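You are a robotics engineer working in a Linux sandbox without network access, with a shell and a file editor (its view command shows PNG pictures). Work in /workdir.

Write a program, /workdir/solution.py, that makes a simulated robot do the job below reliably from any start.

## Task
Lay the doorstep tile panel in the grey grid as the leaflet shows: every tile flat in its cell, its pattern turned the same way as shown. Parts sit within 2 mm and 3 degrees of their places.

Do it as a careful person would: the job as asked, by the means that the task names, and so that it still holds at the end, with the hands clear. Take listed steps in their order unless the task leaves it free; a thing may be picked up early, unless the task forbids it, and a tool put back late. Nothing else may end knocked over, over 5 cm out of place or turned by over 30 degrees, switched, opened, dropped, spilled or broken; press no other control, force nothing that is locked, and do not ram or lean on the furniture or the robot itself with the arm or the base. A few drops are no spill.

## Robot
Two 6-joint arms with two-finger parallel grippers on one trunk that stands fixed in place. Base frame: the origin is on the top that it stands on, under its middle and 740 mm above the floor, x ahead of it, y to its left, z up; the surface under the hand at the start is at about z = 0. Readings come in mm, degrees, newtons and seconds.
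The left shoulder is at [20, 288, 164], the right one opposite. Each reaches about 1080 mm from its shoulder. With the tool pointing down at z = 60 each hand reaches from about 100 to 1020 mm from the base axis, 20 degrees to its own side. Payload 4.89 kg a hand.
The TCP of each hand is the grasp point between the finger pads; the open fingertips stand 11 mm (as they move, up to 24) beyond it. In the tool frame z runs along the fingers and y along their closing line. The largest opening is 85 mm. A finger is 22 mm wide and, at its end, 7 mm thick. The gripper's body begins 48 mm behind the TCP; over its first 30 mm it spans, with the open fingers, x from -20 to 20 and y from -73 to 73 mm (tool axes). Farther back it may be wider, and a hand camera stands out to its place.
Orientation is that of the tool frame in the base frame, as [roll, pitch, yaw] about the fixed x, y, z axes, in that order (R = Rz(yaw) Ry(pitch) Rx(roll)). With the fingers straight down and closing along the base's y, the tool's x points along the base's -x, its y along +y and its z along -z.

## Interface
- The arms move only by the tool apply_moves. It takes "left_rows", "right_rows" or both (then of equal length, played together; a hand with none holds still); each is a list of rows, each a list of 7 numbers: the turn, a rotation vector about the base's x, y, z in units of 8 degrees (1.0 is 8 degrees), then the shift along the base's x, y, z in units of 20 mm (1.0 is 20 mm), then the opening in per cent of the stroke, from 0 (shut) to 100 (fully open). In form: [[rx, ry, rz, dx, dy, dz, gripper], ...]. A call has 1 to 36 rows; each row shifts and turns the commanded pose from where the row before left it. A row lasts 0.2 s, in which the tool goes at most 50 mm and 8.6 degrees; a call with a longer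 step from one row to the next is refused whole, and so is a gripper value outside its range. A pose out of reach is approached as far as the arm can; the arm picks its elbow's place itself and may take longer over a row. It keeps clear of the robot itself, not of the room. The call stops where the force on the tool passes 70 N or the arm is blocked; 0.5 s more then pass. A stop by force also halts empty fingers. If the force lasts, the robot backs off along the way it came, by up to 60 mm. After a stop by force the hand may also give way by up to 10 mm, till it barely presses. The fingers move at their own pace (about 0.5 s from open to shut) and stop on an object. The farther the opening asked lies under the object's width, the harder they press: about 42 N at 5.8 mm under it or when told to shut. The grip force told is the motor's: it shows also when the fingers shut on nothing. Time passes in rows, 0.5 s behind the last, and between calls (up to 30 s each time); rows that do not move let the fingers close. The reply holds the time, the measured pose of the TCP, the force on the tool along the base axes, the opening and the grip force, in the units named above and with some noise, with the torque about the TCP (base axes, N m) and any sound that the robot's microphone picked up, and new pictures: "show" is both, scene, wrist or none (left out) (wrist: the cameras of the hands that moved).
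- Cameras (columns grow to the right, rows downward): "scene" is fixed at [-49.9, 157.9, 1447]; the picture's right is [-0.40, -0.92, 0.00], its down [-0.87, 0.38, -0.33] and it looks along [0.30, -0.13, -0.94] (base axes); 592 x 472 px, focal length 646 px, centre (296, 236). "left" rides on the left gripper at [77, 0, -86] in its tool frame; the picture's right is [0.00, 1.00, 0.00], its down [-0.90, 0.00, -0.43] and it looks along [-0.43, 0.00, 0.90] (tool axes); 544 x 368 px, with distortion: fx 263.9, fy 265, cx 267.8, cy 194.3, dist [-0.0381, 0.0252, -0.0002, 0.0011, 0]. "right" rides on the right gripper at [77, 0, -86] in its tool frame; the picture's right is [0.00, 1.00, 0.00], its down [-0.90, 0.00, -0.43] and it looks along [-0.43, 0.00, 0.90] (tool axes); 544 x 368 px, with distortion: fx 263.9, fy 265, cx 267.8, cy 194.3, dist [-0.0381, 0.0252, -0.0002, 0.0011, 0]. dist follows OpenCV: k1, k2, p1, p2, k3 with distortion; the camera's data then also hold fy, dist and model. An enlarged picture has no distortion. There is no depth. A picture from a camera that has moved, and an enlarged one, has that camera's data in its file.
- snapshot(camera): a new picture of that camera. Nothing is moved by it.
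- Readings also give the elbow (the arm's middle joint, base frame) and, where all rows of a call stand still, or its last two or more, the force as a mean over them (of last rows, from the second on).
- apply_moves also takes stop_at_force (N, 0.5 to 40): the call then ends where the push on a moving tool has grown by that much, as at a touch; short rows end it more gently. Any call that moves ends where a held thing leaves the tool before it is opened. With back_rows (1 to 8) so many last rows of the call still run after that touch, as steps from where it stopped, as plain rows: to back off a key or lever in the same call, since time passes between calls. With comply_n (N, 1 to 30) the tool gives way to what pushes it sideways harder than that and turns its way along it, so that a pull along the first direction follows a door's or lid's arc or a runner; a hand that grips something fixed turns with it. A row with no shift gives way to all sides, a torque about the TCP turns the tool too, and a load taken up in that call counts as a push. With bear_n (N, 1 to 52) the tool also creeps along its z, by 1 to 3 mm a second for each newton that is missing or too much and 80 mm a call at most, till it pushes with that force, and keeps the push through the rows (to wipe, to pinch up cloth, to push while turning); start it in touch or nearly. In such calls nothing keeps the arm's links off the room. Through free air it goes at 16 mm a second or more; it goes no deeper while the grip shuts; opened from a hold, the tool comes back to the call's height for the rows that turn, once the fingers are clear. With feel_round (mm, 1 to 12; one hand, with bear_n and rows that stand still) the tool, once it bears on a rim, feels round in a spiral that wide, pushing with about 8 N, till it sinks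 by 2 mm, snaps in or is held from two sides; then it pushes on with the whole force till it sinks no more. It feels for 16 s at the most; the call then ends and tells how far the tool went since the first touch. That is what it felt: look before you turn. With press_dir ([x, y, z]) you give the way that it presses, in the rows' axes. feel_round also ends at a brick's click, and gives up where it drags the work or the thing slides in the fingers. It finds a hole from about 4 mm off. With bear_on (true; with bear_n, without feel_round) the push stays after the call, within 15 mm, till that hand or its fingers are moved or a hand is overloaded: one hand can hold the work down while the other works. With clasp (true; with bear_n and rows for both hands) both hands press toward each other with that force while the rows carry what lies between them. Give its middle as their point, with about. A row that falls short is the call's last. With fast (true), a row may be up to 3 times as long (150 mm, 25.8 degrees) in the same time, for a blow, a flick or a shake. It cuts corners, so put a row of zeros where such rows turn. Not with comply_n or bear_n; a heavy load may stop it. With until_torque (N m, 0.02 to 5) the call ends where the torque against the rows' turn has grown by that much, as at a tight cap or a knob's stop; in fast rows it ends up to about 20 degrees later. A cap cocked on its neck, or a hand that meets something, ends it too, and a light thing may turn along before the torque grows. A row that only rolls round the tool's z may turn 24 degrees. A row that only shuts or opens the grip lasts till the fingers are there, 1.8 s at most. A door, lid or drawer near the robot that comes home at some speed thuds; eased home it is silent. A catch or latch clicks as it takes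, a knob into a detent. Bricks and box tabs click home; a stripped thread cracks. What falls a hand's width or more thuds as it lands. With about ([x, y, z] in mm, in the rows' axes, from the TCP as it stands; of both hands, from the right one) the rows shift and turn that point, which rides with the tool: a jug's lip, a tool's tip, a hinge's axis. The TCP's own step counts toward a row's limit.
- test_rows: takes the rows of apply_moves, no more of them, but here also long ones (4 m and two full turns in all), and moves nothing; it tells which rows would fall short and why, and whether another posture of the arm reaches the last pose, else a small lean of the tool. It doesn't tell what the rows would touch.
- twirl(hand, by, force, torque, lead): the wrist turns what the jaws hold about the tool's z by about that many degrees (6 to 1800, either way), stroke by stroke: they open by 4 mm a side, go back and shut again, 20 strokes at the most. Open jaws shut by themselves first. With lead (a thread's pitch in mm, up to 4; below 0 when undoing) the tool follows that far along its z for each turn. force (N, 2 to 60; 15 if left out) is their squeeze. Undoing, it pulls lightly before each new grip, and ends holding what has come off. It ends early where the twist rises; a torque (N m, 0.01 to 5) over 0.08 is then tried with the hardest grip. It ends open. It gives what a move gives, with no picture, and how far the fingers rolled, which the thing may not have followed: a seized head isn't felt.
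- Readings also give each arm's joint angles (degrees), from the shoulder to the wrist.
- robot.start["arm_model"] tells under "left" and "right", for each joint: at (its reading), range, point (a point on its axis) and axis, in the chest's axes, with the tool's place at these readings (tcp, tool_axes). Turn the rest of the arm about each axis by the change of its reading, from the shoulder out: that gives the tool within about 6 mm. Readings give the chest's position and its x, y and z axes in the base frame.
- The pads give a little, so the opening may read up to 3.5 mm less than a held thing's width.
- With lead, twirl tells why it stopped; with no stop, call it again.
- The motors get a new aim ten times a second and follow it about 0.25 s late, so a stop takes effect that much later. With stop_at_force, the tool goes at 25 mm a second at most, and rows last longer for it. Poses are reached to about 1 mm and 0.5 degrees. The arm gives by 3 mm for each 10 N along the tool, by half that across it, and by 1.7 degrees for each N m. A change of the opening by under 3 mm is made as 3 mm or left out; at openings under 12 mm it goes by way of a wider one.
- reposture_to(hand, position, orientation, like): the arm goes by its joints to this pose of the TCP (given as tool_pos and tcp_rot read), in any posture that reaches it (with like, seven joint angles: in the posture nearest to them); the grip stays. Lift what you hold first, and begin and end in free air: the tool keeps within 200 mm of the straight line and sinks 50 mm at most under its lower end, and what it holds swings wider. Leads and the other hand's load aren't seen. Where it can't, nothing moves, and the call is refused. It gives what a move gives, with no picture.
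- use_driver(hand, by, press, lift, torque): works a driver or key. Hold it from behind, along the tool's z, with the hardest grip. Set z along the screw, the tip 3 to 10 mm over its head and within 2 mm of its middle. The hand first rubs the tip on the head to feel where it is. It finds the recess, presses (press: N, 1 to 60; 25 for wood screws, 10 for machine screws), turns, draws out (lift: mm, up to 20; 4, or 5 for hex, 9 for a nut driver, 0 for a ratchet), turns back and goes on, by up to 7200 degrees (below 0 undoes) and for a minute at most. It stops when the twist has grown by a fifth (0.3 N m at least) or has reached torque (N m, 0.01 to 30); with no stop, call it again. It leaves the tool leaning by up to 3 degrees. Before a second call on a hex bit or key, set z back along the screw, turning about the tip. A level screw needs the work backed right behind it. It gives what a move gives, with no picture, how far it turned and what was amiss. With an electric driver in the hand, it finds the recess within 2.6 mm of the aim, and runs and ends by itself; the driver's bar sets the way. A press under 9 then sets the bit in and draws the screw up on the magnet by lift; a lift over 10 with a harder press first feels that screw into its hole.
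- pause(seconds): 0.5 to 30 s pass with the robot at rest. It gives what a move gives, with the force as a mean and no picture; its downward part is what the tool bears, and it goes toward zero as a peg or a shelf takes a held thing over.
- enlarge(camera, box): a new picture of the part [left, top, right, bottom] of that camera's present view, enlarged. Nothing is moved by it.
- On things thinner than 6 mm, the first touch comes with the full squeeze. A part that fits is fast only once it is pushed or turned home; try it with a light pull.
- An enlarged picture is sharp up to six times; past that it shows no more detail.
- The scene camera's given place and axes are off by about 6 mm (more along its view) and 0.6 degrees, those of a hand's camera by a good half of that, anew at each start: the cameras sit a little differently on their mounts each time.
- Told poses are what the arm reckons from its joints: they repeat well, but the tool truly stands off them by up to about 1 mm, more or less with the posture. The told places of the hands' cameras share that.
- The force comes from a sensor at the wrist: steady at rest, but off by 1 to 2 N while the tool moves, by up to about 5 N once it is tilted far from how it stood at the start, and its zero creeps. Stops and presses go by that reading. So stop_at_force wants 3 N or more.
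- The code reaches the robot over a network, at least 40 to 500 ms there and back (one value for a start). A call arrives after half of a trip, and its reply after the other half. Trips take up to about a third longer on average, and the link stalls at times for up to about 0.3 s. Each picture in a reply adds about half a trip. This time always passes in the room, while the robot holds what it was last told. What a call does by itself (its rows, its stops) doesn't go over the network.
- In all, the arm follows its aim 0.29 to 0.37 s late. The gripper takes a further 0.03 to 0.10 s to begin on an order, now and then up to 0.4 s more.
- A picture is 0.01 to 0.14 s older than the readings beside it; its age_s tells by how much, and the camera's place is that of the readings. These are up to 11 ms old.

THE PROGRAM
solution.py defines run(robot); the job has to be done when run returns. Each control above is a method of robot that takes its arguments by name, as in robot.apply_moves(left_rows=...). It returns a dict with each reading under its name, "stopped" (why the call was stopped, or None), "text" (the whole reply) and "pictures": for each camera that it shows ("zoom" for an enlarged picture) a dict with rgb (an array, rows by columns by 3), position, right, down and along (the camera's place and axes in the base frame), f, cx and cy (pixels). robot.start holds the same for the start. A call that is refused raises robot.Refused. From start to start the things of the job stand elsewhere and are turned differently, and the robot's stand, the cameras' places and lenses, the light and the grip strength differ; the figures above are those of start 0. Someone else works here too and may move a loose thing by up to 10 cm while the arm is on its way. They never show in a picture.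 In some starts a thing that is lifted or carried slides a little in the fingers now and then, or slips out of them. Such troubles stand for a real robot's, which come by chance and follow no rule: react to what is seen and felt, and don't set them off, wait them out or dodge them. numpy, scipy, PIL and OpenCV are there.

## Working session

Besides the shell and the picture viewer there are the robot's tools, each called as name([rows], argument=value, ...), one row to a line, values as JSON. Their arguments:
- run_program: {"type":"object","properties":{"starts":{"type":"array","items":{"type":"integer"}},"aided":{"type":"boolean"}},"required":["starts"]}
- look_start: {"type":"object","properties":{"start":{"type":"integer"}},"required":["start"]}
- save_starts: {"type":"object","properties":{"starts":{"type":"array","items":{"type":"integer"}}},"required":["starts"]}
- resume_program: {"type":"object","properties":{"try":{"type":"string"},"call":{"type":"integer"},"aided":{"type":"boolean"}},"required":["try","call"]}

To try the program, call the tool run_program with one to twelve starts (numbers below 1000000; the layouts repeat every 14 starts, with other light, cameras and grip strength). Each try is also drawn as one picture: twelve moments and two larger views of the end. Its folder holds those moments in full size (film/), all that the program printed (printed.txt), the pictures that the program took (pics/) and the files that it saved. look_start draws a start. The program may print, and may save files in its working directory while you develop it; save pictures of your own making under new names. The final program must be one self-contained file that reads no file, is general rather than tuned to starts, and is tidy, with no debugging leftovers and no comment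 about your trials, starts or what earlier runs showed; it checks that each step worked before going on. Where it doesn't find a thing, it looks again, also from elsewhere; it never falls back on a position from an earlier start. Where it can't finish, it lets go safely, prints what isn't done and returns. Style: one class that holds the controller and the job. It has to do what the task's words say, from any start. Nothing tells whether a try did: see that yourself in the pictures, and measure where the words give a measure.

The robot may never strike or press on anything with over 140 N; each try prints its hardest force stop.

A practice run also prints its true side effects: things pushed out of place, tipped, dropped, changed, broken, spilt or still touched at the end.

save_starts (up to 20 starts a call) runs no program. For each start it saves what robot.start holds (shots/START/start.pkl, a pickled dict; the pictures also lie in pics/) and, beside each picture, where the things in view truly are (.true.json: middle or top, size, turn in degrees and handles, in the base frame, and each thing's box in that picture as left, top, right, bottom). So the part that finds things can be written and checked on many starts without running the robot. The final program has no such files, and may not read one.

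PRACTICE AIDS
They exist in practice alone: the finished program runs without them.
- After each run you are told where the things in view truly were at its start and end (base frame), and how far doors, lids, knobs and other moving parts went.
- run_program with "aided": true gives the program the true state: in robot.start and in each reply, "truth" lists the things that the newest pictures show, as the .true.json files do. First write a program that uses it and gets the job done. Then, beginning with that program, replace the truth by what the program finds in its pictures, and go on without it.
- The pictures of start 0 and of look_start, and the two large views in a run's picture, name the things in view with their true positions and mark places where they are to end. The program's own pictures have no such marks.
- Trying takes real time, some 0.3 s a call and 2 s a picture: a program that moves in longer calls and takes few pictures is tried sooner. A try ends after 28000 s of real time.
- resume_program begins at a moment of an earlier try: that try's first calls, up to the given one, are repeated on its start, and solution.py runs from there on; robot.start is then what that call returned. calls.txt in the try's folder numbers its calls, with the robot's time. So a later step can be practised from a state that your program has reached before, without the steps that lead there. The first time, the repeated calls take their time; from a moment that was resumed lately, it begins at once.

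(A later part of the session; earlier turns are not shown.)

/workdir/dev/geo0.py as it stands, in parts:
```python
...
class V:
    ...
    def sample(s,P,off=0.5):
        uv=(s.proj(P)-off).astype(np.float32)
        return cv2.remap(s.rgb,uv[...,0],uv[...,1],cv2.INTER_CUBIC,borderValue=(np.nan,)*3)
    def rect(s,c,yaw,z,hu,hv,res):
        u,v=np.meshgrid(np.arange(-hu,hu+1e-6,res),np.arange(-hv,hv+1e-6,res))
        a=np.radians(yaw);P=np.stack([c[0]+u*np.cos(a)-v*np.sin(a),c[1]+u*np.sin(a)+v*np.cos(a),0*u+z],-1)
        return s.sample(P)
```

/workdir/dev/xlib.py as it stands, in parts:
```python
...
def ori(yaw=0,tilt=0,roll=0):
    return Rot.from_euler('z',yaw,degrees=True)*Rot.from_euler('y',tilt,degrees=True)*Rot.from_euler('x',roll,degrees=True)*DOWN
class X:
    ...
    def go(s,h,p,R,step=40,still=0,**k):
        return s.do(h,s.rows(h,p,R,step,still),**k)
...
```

run_program(starts=[13], aided=true)

```text
start 13: the program ran to its end; ended at 57 s after 50 calls; force stops 0; side effects: none; picture: runs/005_start13/film.png
truly, at the start (base frame, mm): flower tile middle [479.0, -54.0, 6.0], turned 160.0 degrees; black triangle tile middle [45.0, 144.0, 6.0], turned -160.0 degrees; black triangle tile middle [221.0, 242.0, 6.0], turned 149.0 degrees; black triangle tile middle [303.0, -150.0, 6.0], turned -160.0 degrees; black triangle tile middle [114.0, 12.0, 6.0], turned -30.0 degrees; red oblong tile middle [291.0, 312.0, 6.0], turned -6.0 degrees; green oblong tile middle [577.0, -269.0, 6.0], turned 80.0 degrees; red oblong tile middle [318.0, -285.0, 6.0], turned -179.0 degrees; green oblong tile middle [128.0, 100.0, 6.0], turned -134.0 degrees; blue fan tile middle [253.0, 563.0, 6.0], turned -74.0 degrees; blue fan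 tile middle [546.0, 395.0, 6.0], turned -115.0 degrees; blue fan tile middle [111.0, -124.0, 6.0], turned 164.0 degrees; blue fan tile middle [338.0, 488.0, 6.0], turned -148.0 degrees; sawtooth border tile middle [198.0, -356.0, 6.0], turned 160.0 degrees; sawtooth border tile middle [256.0, 410.0, 6.0], turned -107.0 degrees; leaflet middle [634.0, 55.0, 133.0], turned -90.0 degrees
truly, at the end (base frame, mm): flower tile middle [479.0, -54.0, 6.0], turned 160.0 degrees; black triangle tile middle [45.0, 144.0, 6.0], turned -160.0 degrees; black triangle tile middle [221.0, 242.0, 6.0], turned 149.0 degrees; black triangle tile middle [303.0, -150.0, 6.0], turned -160.0 degrees; black triangle tile middle [114.0, 12.0, 6.0], turned -30.0 degrees; red oblong tile middle [291.0, 312.0, 6.0], turned -6.0 degrees; green oblong tile middle [577.0, -269.0, 6.0], turned 80.0 degrees; red oblong tile middle [318.0, -285.0, 6.0], turned -179.0 degrees; green oblong tile middle [128.0, 100.0, 6.0], turned -134.0 degrees; blue fan tile middle [253.0, 563.0, 6.0], turned -74.0 degrees; blue fan tile middle [546.0, 395.0, 6.0], turned -115.0 degrees; blue fan tile middle [111.0, -124.0, 6.0], turned 164.0 degrees; blue fan tile middle [338.0, 488.0, 6.0], turned -148.0 degrees; sawtooth border tile middle [198.0, -356.0, 6.0], turned 160.0 degrees; sawtooth border tile middle [256.0, 410.0, 6.0], turned -107.0 degrees; leaflet middle [634.0, 55.0, 133.0], turned -90.0 degrees
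fan 6.3 [369.6, 487.6, 100.2] [180.0, -25.4, 179.8] F [-1.2, -0.1, 0.6] w 85.3 0.0 None
fans 9.8 [312.6, 488.4, 103.0] [-179.9, 10.1, -179.9] F [0.4, 0.0, 0.5] w 85.3 0.0 None
saw 13.8 [267.3, 455.9, 164.4] [-170.0, -13.1, -106.7] F [0.4, -0.1, -0.3] w 85.3 0.0 None
red 18.3 [323.1, 311.8, 100.9] [-179.7, -25.7, 179.8] F [-1.0, 0.2, 0.4] w 85.3 0.0 None
tri 21.7 [249.2, 258.2, 100.7] [179.9, -25.7, -149.9] F [-1.1, 0.5, 1.1] w 85.3 0.0 None
tris 25.2 [198.8, 229.8, 103.4] [-179.9, 10.1, -150.2] F [0.0, -0.7, 0.8] w 85.3 0.0 None
flower 30.2 [512.2, -53.4, 101.4] [179.9, -25.6, -179.9] F [-0.8, 0.0, 0.2] w 85.3 0.1 None
post1 36.4 [271.5, 47.6, 295.2] [176.7, 7.7, -45.2] F [-0.2, 0.4, 0.4] w 85.3 0.0 None
post2 38.4 [271.0, 50.4, 295.8] [176.0, 7.8, -44.8] F [-1.0, -0.1, 0.6] w 85.3 0.1 None
grip1 51.3 [400.3, 178.1, 336.8] [-179.8, 54.8, 90.1] F [-0.9, 0.2, 0.8] w 85.3 0.0 None
```

```bash
cd /workdir; cat > /tmp/t.py <<'EOF'
import sys;sys.path.insert(0,'dev')
from geo0 import *
import pickle
o=pickle.load(open('runs/005_start13/out.pkl','rb'));X=pickle.load(open('/tmp/X.pkl','rb'))
def r(k,c,yaw,hu,hv,res):
    im=np.nan_to_num(V(o[k],X[:6]).rect(c,yaw,12,hu,hv,res)).clip(0,255).astype(np.uint8)[::-1,:,::-1].copy()
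    for m in range(-100,101,10):
        for e in (0,1):
            a=int(round((m+hu)/res));b=int(round((m+hv)/res))
            cv2.line(im,(a,0),(a,8 if m else 20),(255,255,0));cv2.line(im,(0,b),(8 if m else 20,b),(255,255,0))
    return im
top=np.hstack([r('fanz',[338,488],-148,30,30,0.125),r('triz',[221,242],149,30,30,0.125),r('flowerz',[479,-54],160,36,36,0.15)])
bot=r('sawz',[256,410],-107+90,90,20,0.125)
bot=cv2.copyMakeBorder(bot,0,0,0,top.shape[1]-bot.shape[1],0)
f=lambda k:cv2.resize(o[k]['rgb'][::-1,::-1,::-1],(481,328))
cv2.imwrite('/tmp/a.png',np.vstack([top,bot,np.hstack([f('fansz'),f('trisz'),f('redz')])]))
f=lambda k:o[k]['rgb'][::-1,::-1,::-1][:368,:544]
g=lambda k:(255*(f(k)/255.)**0.6).astype(np.uint8)
cv2.imwrite('/tmp/b.png',np.vstack([np.hstack([g('grip1z'),g('grip2z'),g('grip3z')]),np.hstack([g('grip1'),g('post1'),g('post1z')])]))
EOF
python3 /tmp/t.py
```

```text
(no output)
```

View /tmp/a.png

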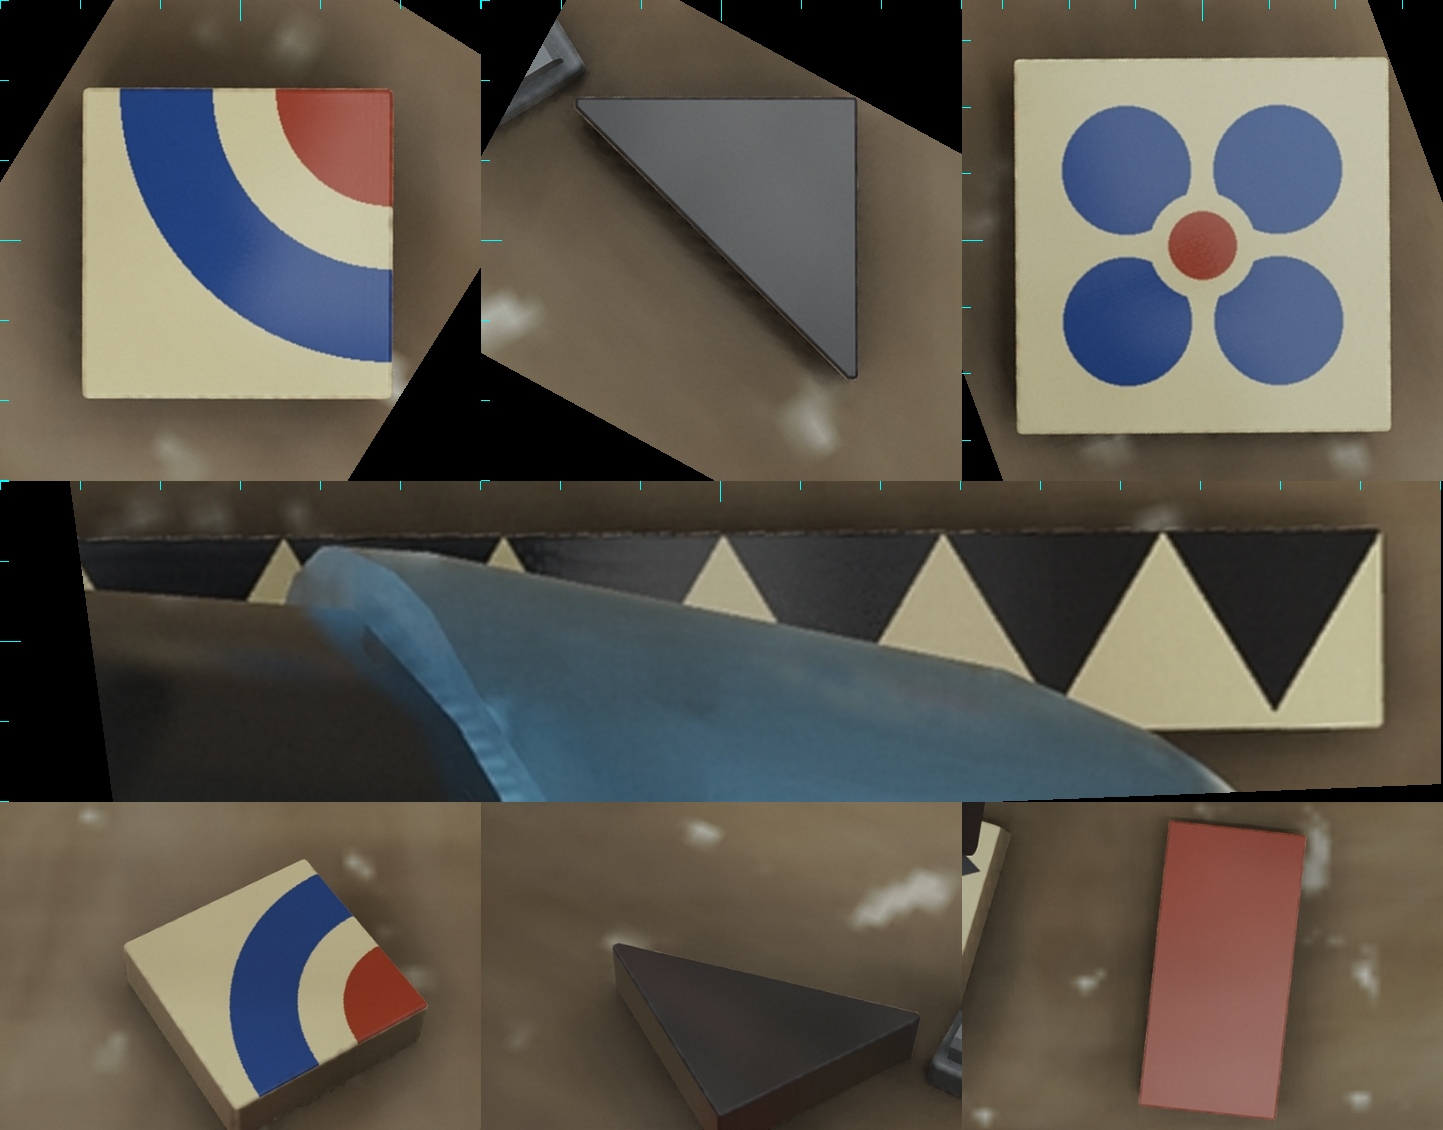

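View /tmp/b.png

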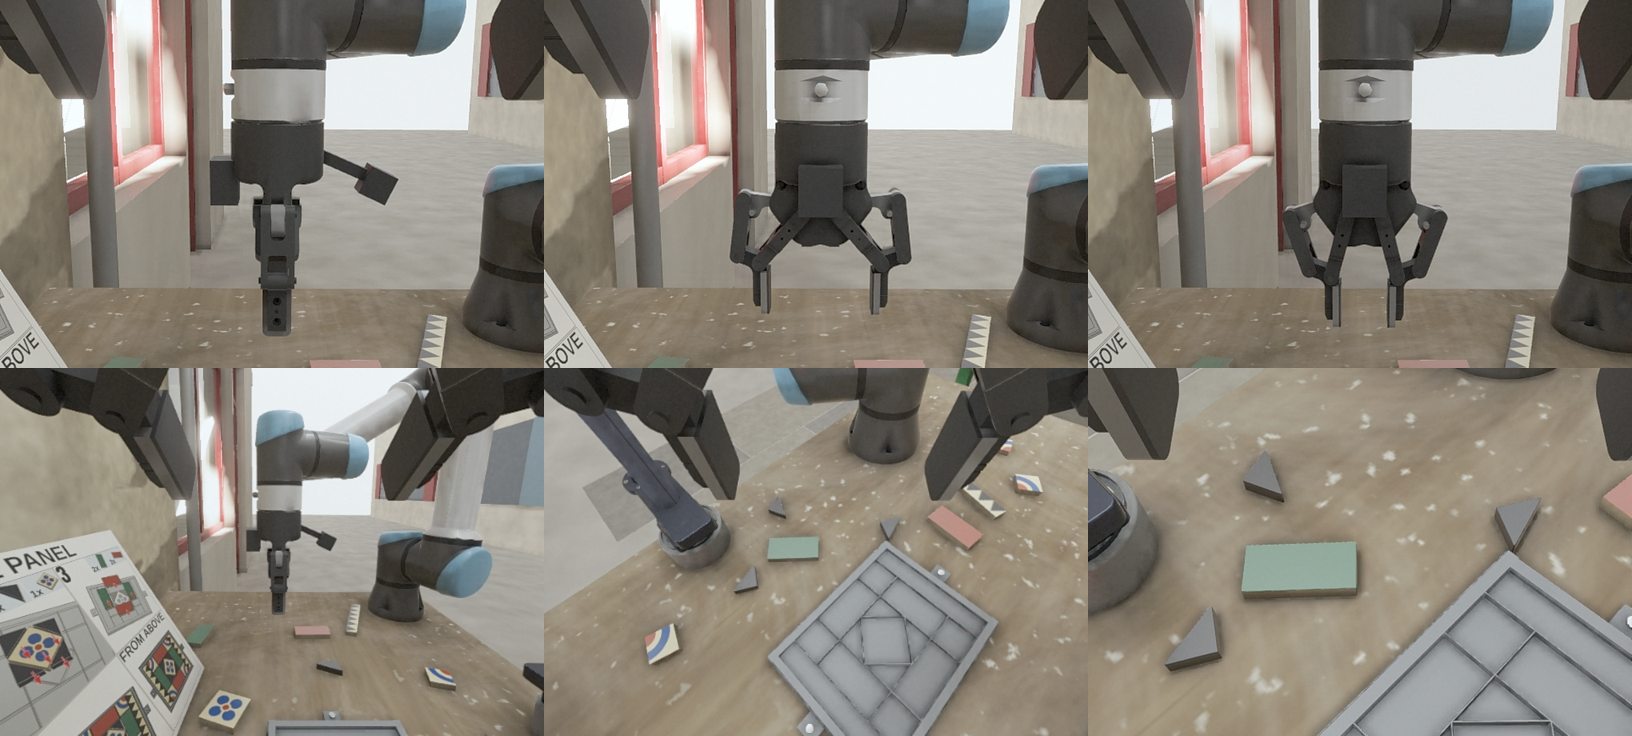

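```bash
cd /workdir; cat > /tmp/t.py <<'EOF'
import sys;sys.path.insert(0,'dev')
from geo0 import *
import pickle,json
def plane(v,f,a,b,res):
    u,w=np.meshgrid(np.arange(a[0],a[1],res),np.arange(b[1],b[0],-res))
    im=np.nan_to_num(v.sample(f(u,w))).clip(0,255);im=(255*(im/255)**0.6).astype(np.uint8)[...,::-1].copy()
    for m in range(-400,900,50):
        x=int((m-a[0])/res);y=int((b[1]-m)/res);c=(0,0,255) if m==0 else (255,255,0)
        cv2.line(im,(x,0),(x,2000),c);cv2.line(im,(0,y),(2000,y),c)
    return im
S=lambda s:V(pickle.load(open(f'shots/{s}/start.pkl','rb'))['pictures']['scene'])
row=[plane(S(s),lambda u,w:np.stack([u,0*u,w],-1),(-200,120),(-30,370),1) for s in (1,3,9,5)]
row2=[plane(S(s),lambda u,w:np.stack([u,w,0*u+100],-1),(-200,120),(-100,100),1) for s in (1,9,13,10)]
row3=[]
for s,side in ((1,-1),(8,-1),(3,1),(7,-1)):
    t=[t for t in json.load(open(f'shots/{s}/pics/000_scene.true.json'))['things'] if t['name']=='leaflet'][0]
    a=np.radians(t['yaw']+90);c=t['centre']
    row3.append(plane(S(s),lambda u,w:np.stack([c[0]+u*np.cos(a)-210*side*np.sin(a),c[1]+u*np.sin(a)+210*side*np.cos(a),w],-1),(-130,190),(-30,300),1))
cv2.imwrite('/tmp/a.png',np.vstack([np.hstack(row),np.hstack(row2),np.hstack(row3)]))
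for s in range(14):
    d=pickle.load(open(f'shots/{s}/start.pkl','rb'));print(d['arm_model']['left']['point'][0],d['arm_model']['right']['point'][0],d['arm_model']['left']['range']==d['arm_model']['right']['range'],d['left_joint angles'],d['right_joint angles'])
EOF
python3 /tmp/t.py
```

```text
[60.0, 420.0, 0.0] [60.0, -420.0, 0.0] True [16.8, 8.1, 0.0, 91.5, 99.6, 90.0, 16.8] [-2.4, 5.9, 0.0, 84.3, 90.1, 90.0, -2.4]
[60.0, 420.0, 0.0] [60.0, -420.0, 0.0] True [17.8, 10.1, 0.0, 94.2, 104.3, 90.0, 17.7] [-18.8, 8.6, 0.0, 84.7, 93.3, 90.0, -18.7]
[60.0, 420.0, 0.0] [60.0, -420.0, 0.0] True [40.9, 7.6, 0.0, 84.9, 92.6, 90.0, 41.0] [-31.3, -27.4, 0.0, 125.4, 98.1, 90.0, -31.3]
[60.0, 420.0, 0.0] [60.0, -420.0, 0.0] True [9.2, -0.3, 0.0, 95.7, 95.4, 90.0, 9.2] [0.3, 8.5, 0.0, 90.1, 98.5, 90.0, 0.4]
[60.0, 420.0, 0.0] [60.0, -420.0, 0.0] True [26.6, 18.6, 0.0, 68.5, 87.1, 90.0, 26.6] [-65.3, -10.7, 0.0, 109.7, 98.9, 89.8, -65.3]
[60.0, 420.0, 0.0] [60.0, -420.0, 0.0] True [9.8, 9.3, 0.0, 94.5, 103.8, 90.0, 9.7] [-1.0, 13.2, 0.0, 90.6, 103.9, 90.0, -1.0]
[60.0, 420.0, 0.0] [60.0, -420.0, 0.0] True [37.6, 18.1, 0.0, 78.6, 96.7, 90.0, 37.7] [-33.4, -24.8, 0.0, 121.7, 96.9, 90.0, -33.5]
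[60.0, 420.0, 0.0] [60.0, -420.0, 0.0] True [4.6, 6.1, 0.0, 87.9, 94.1, 90.0, 4.6] [9.0, -0.7, 0.0, 93.3, 92.6, 90.0, 9.0]
[60.0, 420.0, 0.0] [60.0, -420.0, 0.0] True [-14.7, 12.9, 0.0, 79.7, 92.6, 90.0, -14.6] [19.1, 10.8, 0.0, 89.3, 100.1, 90.0, 19.2]
[60.0, 420.0, 0.0] [60.0, -420.0, 0.0] True [18.0, 8.7, 0.0, 83.9, 92.6, 89.9, 18.0] [-15.3, 3.8, 0.0, 94.2, 98.0, 89.9, -15.3]
[60.0, 420.0, 0.0] [60.0, -420.0, 0.0] True [16.8, 22.0, 0.0, 78.3, 100.2, 90.0, 16.8] [-7.0, 8.5, 0.0, 88.9, 97.4, 90.0, -7.1]
[60.0, 420.0, 0.0] [60.0, -420.0, 0.0] True [5.2, 9.3, 0.0, 93.7, 102.9, 90.0, 5.3] [-7.6, 11.4, 0.0, 92.2, 103.7, 90.2, -7.6]
[60.0, 420.0, 0.0] [60.0, -420.0, 0.0] True [6.3, 7.6, 0.0, 88.3, 95.9, 90.0, 6.3] [-3.2, -0.9, 0.0, 100.4, 99.5, 90.0, -3.2]
[60.0, 420.0, 0.0] [60.0, -420.0, 0.0] True [-6.0, -8.0, 0.0, 108.8, 100.9, 89.9, -6.1] [16.3, 21.4, 0.0, 80.0, 101.4, 90.0, 16.3]
```

View /tmp/a.png

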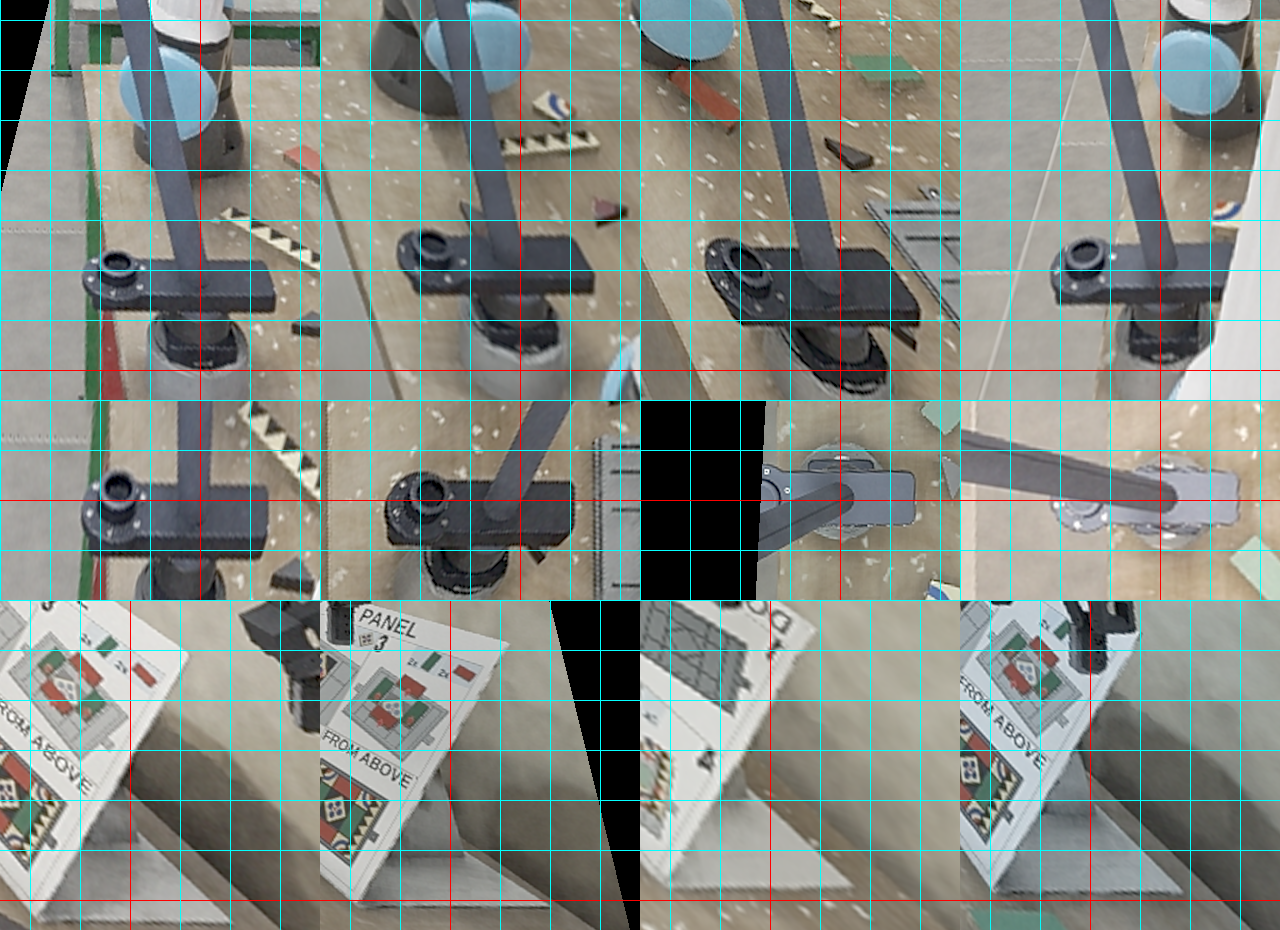

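```bash
cd /workdir; cat > dev/p1_const.py <<'EOF'
"""Lays the doorstep tile panel in its grey grid, step by step as on the leaflet.

The hand cameras find the grid, the leaflet and the tiles. The tiles end 3 mm
apart, so each is held by the top few millimetres of its sides, measured in the
hand, lowered into the mouth of its cell, let go and then inspected.
Lengths are in mm, angles in degrees, poses are 4 x 4 matrices.
"""
import itertools
from types import SimpleNamespace

import cv2
import numpy as np
from scipy.ndimage import gaussian_filter1d
from scipy.optimize import least_squares
from scipy.spatial.transform import Rotation

# ---------------------------------------------------------------- the robot
SIDE = {"left": 1, "right": -1}
OTHER = {"left": "right", "right": "left"}
UPPER_ARM, FOREARM, WRIST_LINK, WRIST_TO_TCP = 425.0, 392.0, 100.0, 242.0
UPPER_ARM_OFFSET, FOREARM_OFFSET, WRIST_OFFSET = 138.0, 7.0, 134.0
STROKE = 85.0
FINGERS_DOWN = np.diag([-1.0, 1.0, -1.0, 1.0])

# Balls (x, y, z, radius) that wrap the camera post between the arms.
POST_BALLS = np.array(
    [(0, 0, 12, 52), (0, 0, 50, 45), (-220, 0, 920, 140)]
    + [(-0.27 * rise, 0, 100 + rise, 22) for rise in range(0, 750, 25)], float)
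POST_BAR_CENTRE, POST_BAR_HALF = (-20, 0, 91), (96, 29, 12)

# ---------------------------------------------------------------- the things
THICKNESS = 12.0
RIB_TOP, RIB_HEIGHT = 11.0, 5.0
FRAME_HALF = (121.2, 93.4)
LEAFLET_WIDTH, LEAFLET_LENGTH, LEAFLET_LEAN = 420.0, 297.0, 30.0
EOF
cat > dev/p2_geo.py <<'EOF'


def pose(x=0.0, y=0.0, z=0.0, yaw=0.0, pitch=0.0, roll=0.0):
    matrix = np.eye(4)
    matrix[:3, :3] = Rotation.from_euler("xyz", [roll, pitch, yaw], degrees=True).as_matrix()
    matrix[:3, 3] = x, y, z
    return matrix


def tool_pose(x, y, z, yaw=0.0, lean=0.0):
    """The tool pointing down, leaning about the line on which the fingers close."""
    return pose(x, y, z, yaw, lean) @ FINGERS_DOWN


def place(matrix, points):
    return np.asarray(points, float) @ matrix[:3, :3].T + matrix[:3, 3]


def raised(matrix, by):
    return pose(z=by) @ matrix


def wrap(angle, period=360.0):
    return (angle + period / 2) % period - period / 2


def heading(matrix):
    """The turn about the vertical, read from the y axis, which stays level."""
    return np.degrees(np.arctan2(-matrix[0, 1], matrix[1, 1]))


def turn_between(start, end):
    return Rotation.from_matrix(end[:3, :3] @ start[:3, :3].T).as_rotvec(degrees=True)


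def finger_reach(opening):
    """How far the fingertips stand beyond the TCP; they swing on a link."""
    return np.sqrt(57.05 ** 2 - (opening / 2 - 5) ** 2) - 32.7


def hand_balls(opening):
    """Balls (x, y, z, radius) in the tool frame that wrap gripper, camera and wrist."""
    tip, knuckle = finger_reach(opening), 42 + 0.15 * opening
    finger = [(opening / 2 + 4, tip - 10, 11), (opening / 2 + 7, tip - 28, 13),
              (opening / 2 + 13, -22, 18), (knuckle, -48, 19), (knuckle, -74, 19)]
    balls = [(0, side * y, z, radius) for y, z, radius in finger for side in (1, -1)]
    balls += [(0, 0, -68, 30), (82, 0, -92, 21), (55, 0, -105, 10), (-46, 0, -95, 25)]
    balls += [(0, 0, z, 42) for z in range(-105, -270, -32)]
    return np.array(balls, float)


def ball_gaps(balls, others):
    """For each pose, the least gap between its balls and the others."""
    a, b = balls[..., :3], others[..., :3]
    squared = ((a ** 2).sum(-1)[..., :, None] + (b ** 2).sum(-1)[..., None, :]
               - 2 * a @ np.swapaxes(b, -1, -2))
    gaps = np.sqrt(np.maximum(squared, 0)) - balls[..., :, None, 3] - others[..., None, :, 3]
    return gaps.min((-1, -2))


def box_gaps(balls, box, half):
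    """For each pose, the least gap between its balls and a box."""
    outside = np.abs(place(np.linalg.inv(box), balls[..., :3])) - half
    return (np.linalg.norm(np.maximum(outside, 0), axis=-1) - balls[..., 3]).min(-1)
EOF
cat > dev/p3_arm.py <<'EOF'

    # ------------------------------------------------------------ arm model
    def posture(self, hand, poses, opening=STROKE):
        """Joint angles and wrapping balls of an arm (elbow up) for each tool pose."""
        side, base = SIDE[hand], self.base[hand]
        poses = np.asarray(poses).reshape(-1, 4, 4)
        up = np.array([0.0, 0.0, 1.0])
        along = poses[:, :3, 2]
        centre = poses[:, :3, 3] - WRIST_TO_TCP * along - base
        radius = np.hypot(centre[:, 0], centre[:, 1])
        swing = np.arctan2(centre[:, 1], centre[:, 0]) + side * np.arcsin(
            np.minimum(WRIST_OFFSET / radius, 1))
        ahead = np.stack([np.cos(swing), np.sin(swing), 0 * swing], -1)
        inward = -side * np.cross(up, ahead)
        link = -side * np.cross(along, inward)
        link /= np.linalg.norm(link, axis=-1, keepdims=True)
        wrist = centre - WRIST_LINK * link
        out, high = (wrist * ahead).sum(-1), wrist[:, 2]
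        bend = (out ** 2 + high ** 2 - UPPER_ARM ** 2 - FOREARM ** 2) / (2 * UPPER_ARM * FOREARM)
        elbow = np.arccos(np.clip(bend, -1, 1))
        shoulder = np.arctan2(out, high) - np.arctan2(
            FOREARM * np.sin(elbow), UPPER_ARM + FOREARM * np.cos(elbow))
        joints = np.degrees(np.stack([
            -side * swing, shoulder, elbow,
            shoulder + elbow + np.arctan2(link[:, 2], (link * ahead).sum(-1)),
            np.arccos(np.clip((along * inward).sum(-1), -1, 1)),
            side * np.arctan2((link * poses[:, :3, 1]).sum(-1), -(link * poses[:, :3, 0]).sum(-1)),
        ], -1))
        low, top = self.joint_range[hand].T
        valid = ((joints > low + 3) & (joints < top - 3)).all(-1)
        valid &= (radius > WRIST_OFFSET + 15) & (joints[:, 2] > 14) & (abs(joints[:, 4] - 90) < 70)

        def chain(start, end, count, size):
            points = base + np.stack([start + t * (end - start) for t in np.linspace(0, 1, count)], 1)
            return np.concatenate([points, np.full((len(poses), count, 1), float(size))], -1)

        knee = UPPER_ARM * (np.sin(shoulder)[:, None] * ahead + np.cos(shoulder)[:, None] * up)
        wrist_root = wrist - (WRIST_OFFSET - FOREARM_OFFSET) * inward
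        local = hand_balls(opening)
        tool = np.einsum("nij,bj->nbi", poses[:, :3, :3], local[:, :3]) + poses[:, None, :3, 3]
        return SimpleNamespace(
            joints=joints, valid=valid,
            shoulder=chain(40 * inward, 158 * inward, 4, 61),
            upper=chain(UPPER_ARM_OFFSET * inward, UPPER_ARM_OFFSET * inward + knee, 11, 52),
            elbow=chain(knee + 20 * inward, knee + 147 * inward, 4, 58),
            forearm=chain(knee + FOREARM_OFFSET * inward, wrist_root - 20 * inward, 10, 43),
            wrist=np.concatenate([chain(wrist_root, wrist - 35 * inward, 3, 42),
                                  chain(wrist - 10 * link, wrist + 62 * link, 3, 42)], 1),
            hand=np.concatenate([tool, np.broadcast_to(local[:, 3:], (*tool.shape[:2], 1))], -1))

    def pedestal(self, hand):
        x, y, _ = self.base[hand]
        return np.array([(x, y, 5, 76), (x, y, 50, 68), (x, y, 100, 62), (x, y, 140, 62), (x, y, 180, 61)])

    def arm_balls(self, hand, tool=None):
        arm = self.posture(hand, self.tool(hand) if tool is None else tool)
        links = (arm.shoulder, arm.upper, arm.elbow, arm.forearm, arm.wrist, arm.hand)
        return np.concatenate([self.pedestal(hand)] + [link[0] for link in links])
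EOF
cat > dev/e5.py <<'EOF'
class T:
    def __init__(self,start):
        self.base={h:np.array(start['arm_model'][h]['point'][0])+start['chest position'] for h in SIDE}
        self.joint_range={h:np.delete(np.array(start['arm_model'][h]['range']),2,0) for h in SIDE}
EOF
cat dev/p3_arm.py >> dev/e5.py
cat >> dev/e5.py <<'EOF'
def run(robot):
    import re
    x=X(robot);t=T(robot.start);rng=np.random.default_rng(1)
    x.go('right',[440,-610,330],ori(-45));x.go('left',[400,300,330],ori(0));x.go('left',[400,300,200],ori(0))
    h='left';log=[]
    p0,R0=x.pose(h);M0=np.eye(4);M0[:3,:3]=R0.as_matrix();M0[:3,3]=p0
    for i in range(500):
        if i%2:
            a=rng.uniform(-100,100);r=rng.uniform(100,230);c=t.base[h][:2]+r*np.array([np.cos(np.radians(a)),np.sin(np.radians(a))])
            d=np.array([np.cos(np.radians(a)),np.sin(np.radians(a)),0])
            lean=rng.choice([0,15,30,45]);yaw=a+rng.uniform(-80,80) if lean else rng.uniform(-150,150)
        else:
            a=rng.uniform(-30,100);d=np.array([np.cos(np.radians(a)),np.sin(np.radians(a)),0]);c=d[:2]*rng.uniform(30,90)
            lean=rng.choice([0,0,20]);yaw=rng.uniform(-200,100)
        z=30 if i%2 else rng.choice([30,30,60,100,200])
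        G=tool_pose(c[0],c[1],z,yaw,lean);A=G.copy();A[:3,3]+=d*200
        B=tool_pose(A[0,3],A[1,3],200,yaw/2,0)
        rows=[];prev=M0
        for W in (B,A,G):
            rows.append(list(turn_between(prev,W)/8)+list((W[:3,3]-prev[:3,3])/20)+[100]);prev=W
        r=robot.test_rows(left_rows=rows)
        log.append((i%2,G,d,r['text'],lean))
    pickle.dump((log,x.r,robot.start['arm_model']),open('out.pkl','wb'))
EOF
cat dev/p1_const.py dev/p2_geo.py dev/xlib.py dev/e5.py > solution.py
python3 - <<'EOF'
import pickle,numpy as np
from solution import *
np.set_printoptions(precision=2,suppress=True,linewidth=200)
o=pickle.load(open('runs/005_start13/out.pkl','rb'));st=pickle.load(open('shots/13/start.pkl','rb'));t=T(st)
for k in ['fan','saw','tri','post1','grip1','grip2z']:
    r=o[k]['read']
    for h in SIDE:
        ro,pi,ya=r[h+'_tcp_rot'];a=t.posture(h,pose(*r[h+'_tool_pos'],ya,pi,ro))
        print(k,h,a.joints[0],np.delete(r[h+'_joint angles'],2),a.valid)
EOF
```

```text
fan left [-27.86  -1.59 127.76 103.44 101.64  25.72] [-27.9  -1.6 127.8 103.4 101.7 -25.7] [ True]
fan right [-17.08 -16.99 111.26  94.26  90.    17.08] [-17.1 -17.  111.2  94.2  90.  -17. ] [ True]
saw left [-68.68 -51.02 143.01  79.72  78.99  -4.58] [-68.7 -51.  143.   79.8  79.    4.6] [ True]
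saw right [-17.09 -16.98 111.25  94.27  90.    17.09] [-17.1 -17.  111.2  94.2  90.  -17. ] [ True]
tri left [ -5.05 -22.09 142.6   96.91  79.51 -22.83] [ -5.1 -22.1 142.6  96.9  79.5  22.8] [ True]
tri right [-17.09 -16.99 111.26  94.26  90.    17.09] [-17.1 -17.  111.2  94.2  90.  -17. ] [ True]
post1 left [  40.59   -7.13  102.59   87.52   87.33 -175.43] [ 40.6  -7.1 102.6  87.5  87.4 175.4] [False]
post1 right [-17.08 -16.99 111.26  94.26  90.    17.08] [-17.  -17.  111.2  94.2  90.  -17. ] [ True]
grip1 left [-15.53 -23.06 119.35  75.34  38.12 115.81] [ -15.6  -23.1  119.4   75.3   38.1 -115.8] [ True]
grip1 right [ 20.47  -3.54 123.57 120.03  90.   -20.47] [ 20.5  -3.5 123.6 120.   90.   20.5] [ True]
grip2z left [-15.53 -23.06 119.35  75.34  38.12 115.81] [ -15.6  -23.1  119.4   75.3   38.1 -115.8] [ True]
grip2z right [ 20.46  -3.46 123.54 119.98  89.96  68.74] [ 20.5  -3.4 123.5 120.   89.9 -68.7] [ True]
```

run_program(starts=[13], aided=true)

```text
start 13: the program ran to its end; ended at 38 s after 503 calls; force stops 0; side effects: none; picture: runs/006_start13/film.png
truly, at the start (base frame, mm): flower tile middle [479.0, -54.0, 6.0], turned 160.0 degrees; black triangle tile middle [45.0, 144.0, 6.0], turned -160.0 degrees; black triangle tile middle [221.0, 242.0, 6.0], turned 149.0 degrees; black triangle tile middle [303.0, -150.0, 6.0], turned -160.0 degrees; black triangle tile middle [114.0, 12.0, 6.0], turned -30.0 degrees; red oblong tile middle [291.0, 312.0, 6.0], turned -6.0 degrees; green oblong tile middle [577.0, -269.0, 6.0], turned 80.0 degrees; red oblong tile middle [318.0, -285.0, 6.0], turned -179.0 degrees; green oblong tile middle [128.0, 100.0, 6.0], turned -134.0 degrees; blue fan tile middle [253.0, 563.0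, 6.0], turned -74.0 degrees; blue fan tile middle [546.0, 395.0, 6.0], turned -115.0 degrees; blue fan tile middle [111.0, -124.0, 6.0], turned 164.0 degrees; blue fan tile middle [338.0, 488.0, 6.0], turned -148.0 degrees; sawtooth border tile middle [198.0, -356.0, 6.0], turned 160.0 degrees; sawtooth border tile middle [256.0, 410.0, 6.0], turned -107.0 degrees; leaflet middle [634.0, 55.0, 133.0], turned -90.0 degrees
truly, at the end (base frame, mm): flower tile middle [479.0, -54.0, 6.0], turned 160.0 degrees; black triangle tile middle [45.0, 144.0, 6.0], turned -160.0 degrees; black triangle tile middle [221.0, 242.0, 6.0], turned 149.0 degrees; black triangle tile middle [303.0, -150.0, 6.0], turned -160.0 degrees; black triangle tile middle [114.0, 12.0, 6.0], turned -30.0 degrees; red oblong tile middle [291.0, 312.0, 6.0], turned -6.0 degrees; green oblong tile middle [577.0, -269.0, 6.0], turned 80.0 degrees; red oblong tile middle [318.0, -285.0, 6.0], turned -179.0 degrees; green oblong tile middle [128.0, 100.0, 6.0], turned -134.0 degrees; blue fan tile middle [253.0, 563.0, 6.0], turned -74.0 degrees; blue fan tile middle [546.0, 395.0, 6.0], turned -115.0 degrees; blue fan tile middle [111.0, -124.0, 6.0], turned 164.0 degrees; blue fan tile middle [338.0, 488.0, 6.0], turned -148.0 degrees; sawtooth border tile middle [198.0, -356.0, 6.0], turned 160.0 degrees; sawtooth border tile middle [256.0, 410.0, 6.0], turned -107.0 degrees; leaflet middle [634.0, 55.0, 133.0], turned -90.0 degrees
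```

```bash
cd /workdir; sed -i 's/            side \* np.arctan2((link \* poses\[:, :3, 1\])/            -side * np.arctan2((link * poses[:, :3, 1])/' dev/p3_arm.py dev/e5.py; cat dev/p1_const.py dev/p2_geo.py dev/xlib.py dev/e5.py > /tmp/m5.py; cat > /tmp/an.py <<'EOF'
import pickle,numpy as np,re,collections,sys
sys.path.insert(0,'/tmp')
from m5 import *
np.set_printoptions(precision=0,suppress=True,linewidth=200)
log,r,am=pickle.load(open('runs/006_start13/out.pkl','rb'));st=pickle.load(open('shots/13/start.pkl','rb'));t=T(st)
def gaps(G):
    a=t.posture('left',G);ped=t.pedestal('left')
    far=np.concatenate([a.wrist,a.hand],1)
    return np.array([ball_gaps(far,ped)[0],ball_gaps(a.hand,a.shoulder)[0],ball_gaps(a.wrist,a.shoulder)[0],ball_gaps(a.hand,a.upper)[0],ball_gaps(a.wrist,a.upper)[0],ball_gaps(a.hand,a.forearm)[0],ball_gaps(far,POST_BALLS)[0],box_gaps(far,pose(*POST_BAR_CENTRE),POST_BAR_HALF)[0]]),a
cnt=collections.Counter();res=collections.defaultdict(list)
for k,G,d,text,lean in log:
    m=re.search(r'\(row (\d): ([^;]*); short by ([\d.]+) mm and ([\d.]+)',text)
    if not m:
        cnt[k,'ok']+=1;g,a=gaps(G);res[k,'ok'].append((g.min(),g.argmin(),a.valid[0]));continue
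    cnt[k,m[1],m[2]]+=1
    if m[1]=='3' and float(m[4])<1:
        S=G.copy();S[:3,3]+=d*float(m[3]);g,a=gaps(S);res[k,m[2]].append((g.min(),g.argmin(),a.valid[0]))
for c in sorted(cnt.items(),key=str):print(c)
for k,v in res.items():
    v=np.array(v,float);print(k,'valid',v[:,2].sum())
    for j in set(v[:,1]):print('   ',j,(v[:,1]==j).sum(),np.percentile(v[v[:,1]==j,0],[0,10,50,90,100]))
EOF
python3 /tmp/an.py
```

```text
((0, '1', "the arm would meet the robot's body"), 55)
((0, '2', "the arm would meet the robot's body"), 24)
((0, '3', "the arm would meet the robot's body"), 127)
((0, 'ok'), 44)
((1, '1', "the arm would meet the robot's body"), 8)
((1, '1', 'joint 6 at its end (1 is at the shoulder)'), 1)
((1, '2', "the arm would meet the robot's body"), 14)
((1, '2', 'joint 6 at its end (1 is at the shoulder)'), 4)
((1, '3', "the arm would meet the robot's body"), 118)
((1, '3', 'joint 6 at its end (1 is at the shoulder)'), 1)
((1, 'ok'), 104)
(0, "the arm would meet the robot's body") valid 127.0
    6.0 32 [-12.  -9.  -5.   1.   2.]
    7.0 95 [-30. -24. -18.  -5.   3.]
(1, "the arm would meet the robot's body") valid 116.0
    0.0 46 [27. 35. 39. 40. 40.]
    1.0 47 [-3. 14. 15. 23. 36.]
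    4.0 23 [38. 38. 40. 41. 41.]
    5.0 2 [26. 26. 26. 27. 27.]
(0, 'ok') valid 44.0
    6.0 27 [-3.  1. 13. 41. 53.]
    7.0 17 [-22. -18. -11.   8.  14.]
(1, 'ok') valid 104.0
    0.0 10 [29. 36. 48. 58. 59.]
    1.0 54 [ 8. 18. 40. 63. 88.]
    4.0 10 [36. 43. 50. 61. 66.]
    5.0 30 [26. 29. 63. 92. 93.]
```

```bash
cd /workdir; cat > /tmp/feas.py <<'EOF'
import pickle,numpy as np,sys
sys.path.insert(0,'/tmp')
from m5 import *
st=pickle.load(open('shots/13/start.pkl','rb'));t=T(st)
def park(h,a):
    s=SIDE[h];b=t.base[h];e=np.array([np.cos(np.radians(a)),s*np.sin(np.radians(a))]);m=np.array([e[1],-e[0]])*s
    c=b[:2]+400*e+134*m;return tool_pose(c[0],c[1],330,s*a)
def clear(h,P,w,other):
    a=t.posture(h,P,w);far=np.concatenate([a.wrist,a.hand],1);allb=np.concatenate([a.shoulder,a.upper,a.elbow,a.forearm,far],1)
    g=np.min([ball_gaps(far,t.pedestal(h))-42,ball_gaps(far,a.shoulder)-26,ball_gaps(far,a.upper)-42,ball_gaps(a.hand,a.forearm)-24,ball_gaps(allb,POST_BALLS)-8,box_gaps(allb,pose(*POST_BAR_CENTRE),POST_BAR_HALF)-8,ball_gaps(allb,other)-42,(a.hand[:,4:,2]-a.hand[:,4:,3]).min(1)-15],0)
    return np.where(a.valid,g,-99)
import cv2
img=np.full((420,3*560,3),255,np.uint8)
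rng=np.random.default_rng(0)
others={(h,a):t.arm_balls(OTHER[h],park(OTHER[h],a)) for h in SIDE for a in (45,100,150,-30)}
for ki,(axes,w) in enumerate([((0,180),40),((0,90,180,270),54)]):
  bad=0;n=0
  for i in range(2500):
    x,y=rng.uniform(-80,320),rng.uniform(0,660);yaw=rng.uniform(0,360)
    if np.hypot(x-60,y-420)<118 or np.hypot(x,y)<92:continue
    col=(0,0,255);n+=1
    for leans,parks,c in [((0,),(45,),(200,200,200)),((15,30,45,55),(45,),(0,180,0)),((0,15,30,45,55,-15,-30),(45,100,150,-30),(255,0,0))]:
        P=np.array([tool_pose(x,y,4+23*np.cos(np.radians(l))+11*abs(np.sin(np.radians(l))),yaw+a,l) for a in axes for l in leans])
        for p,l in zip(P,[l for a in axes for l in leans]): p[:2,3]-=(p[:3,2]*23)[:2]
        if max(clear(h,P,w,others[h,a]).max() for h in SIDE for a in parks)>0: col=c;break
    bad+=col==(0,0,255)
    cv2.circle(img,(int(ki*840+700-y),int(330-x)),3,col,-1)
  print(bad,n)
cv2.imwrite('/tmp/a.png',img)
EOF
time python3 /tmp/feas.py
```

```text
189 1975
81 1966
real	0m16.194s
user	0m15.276s
sys	0m0.958s
```

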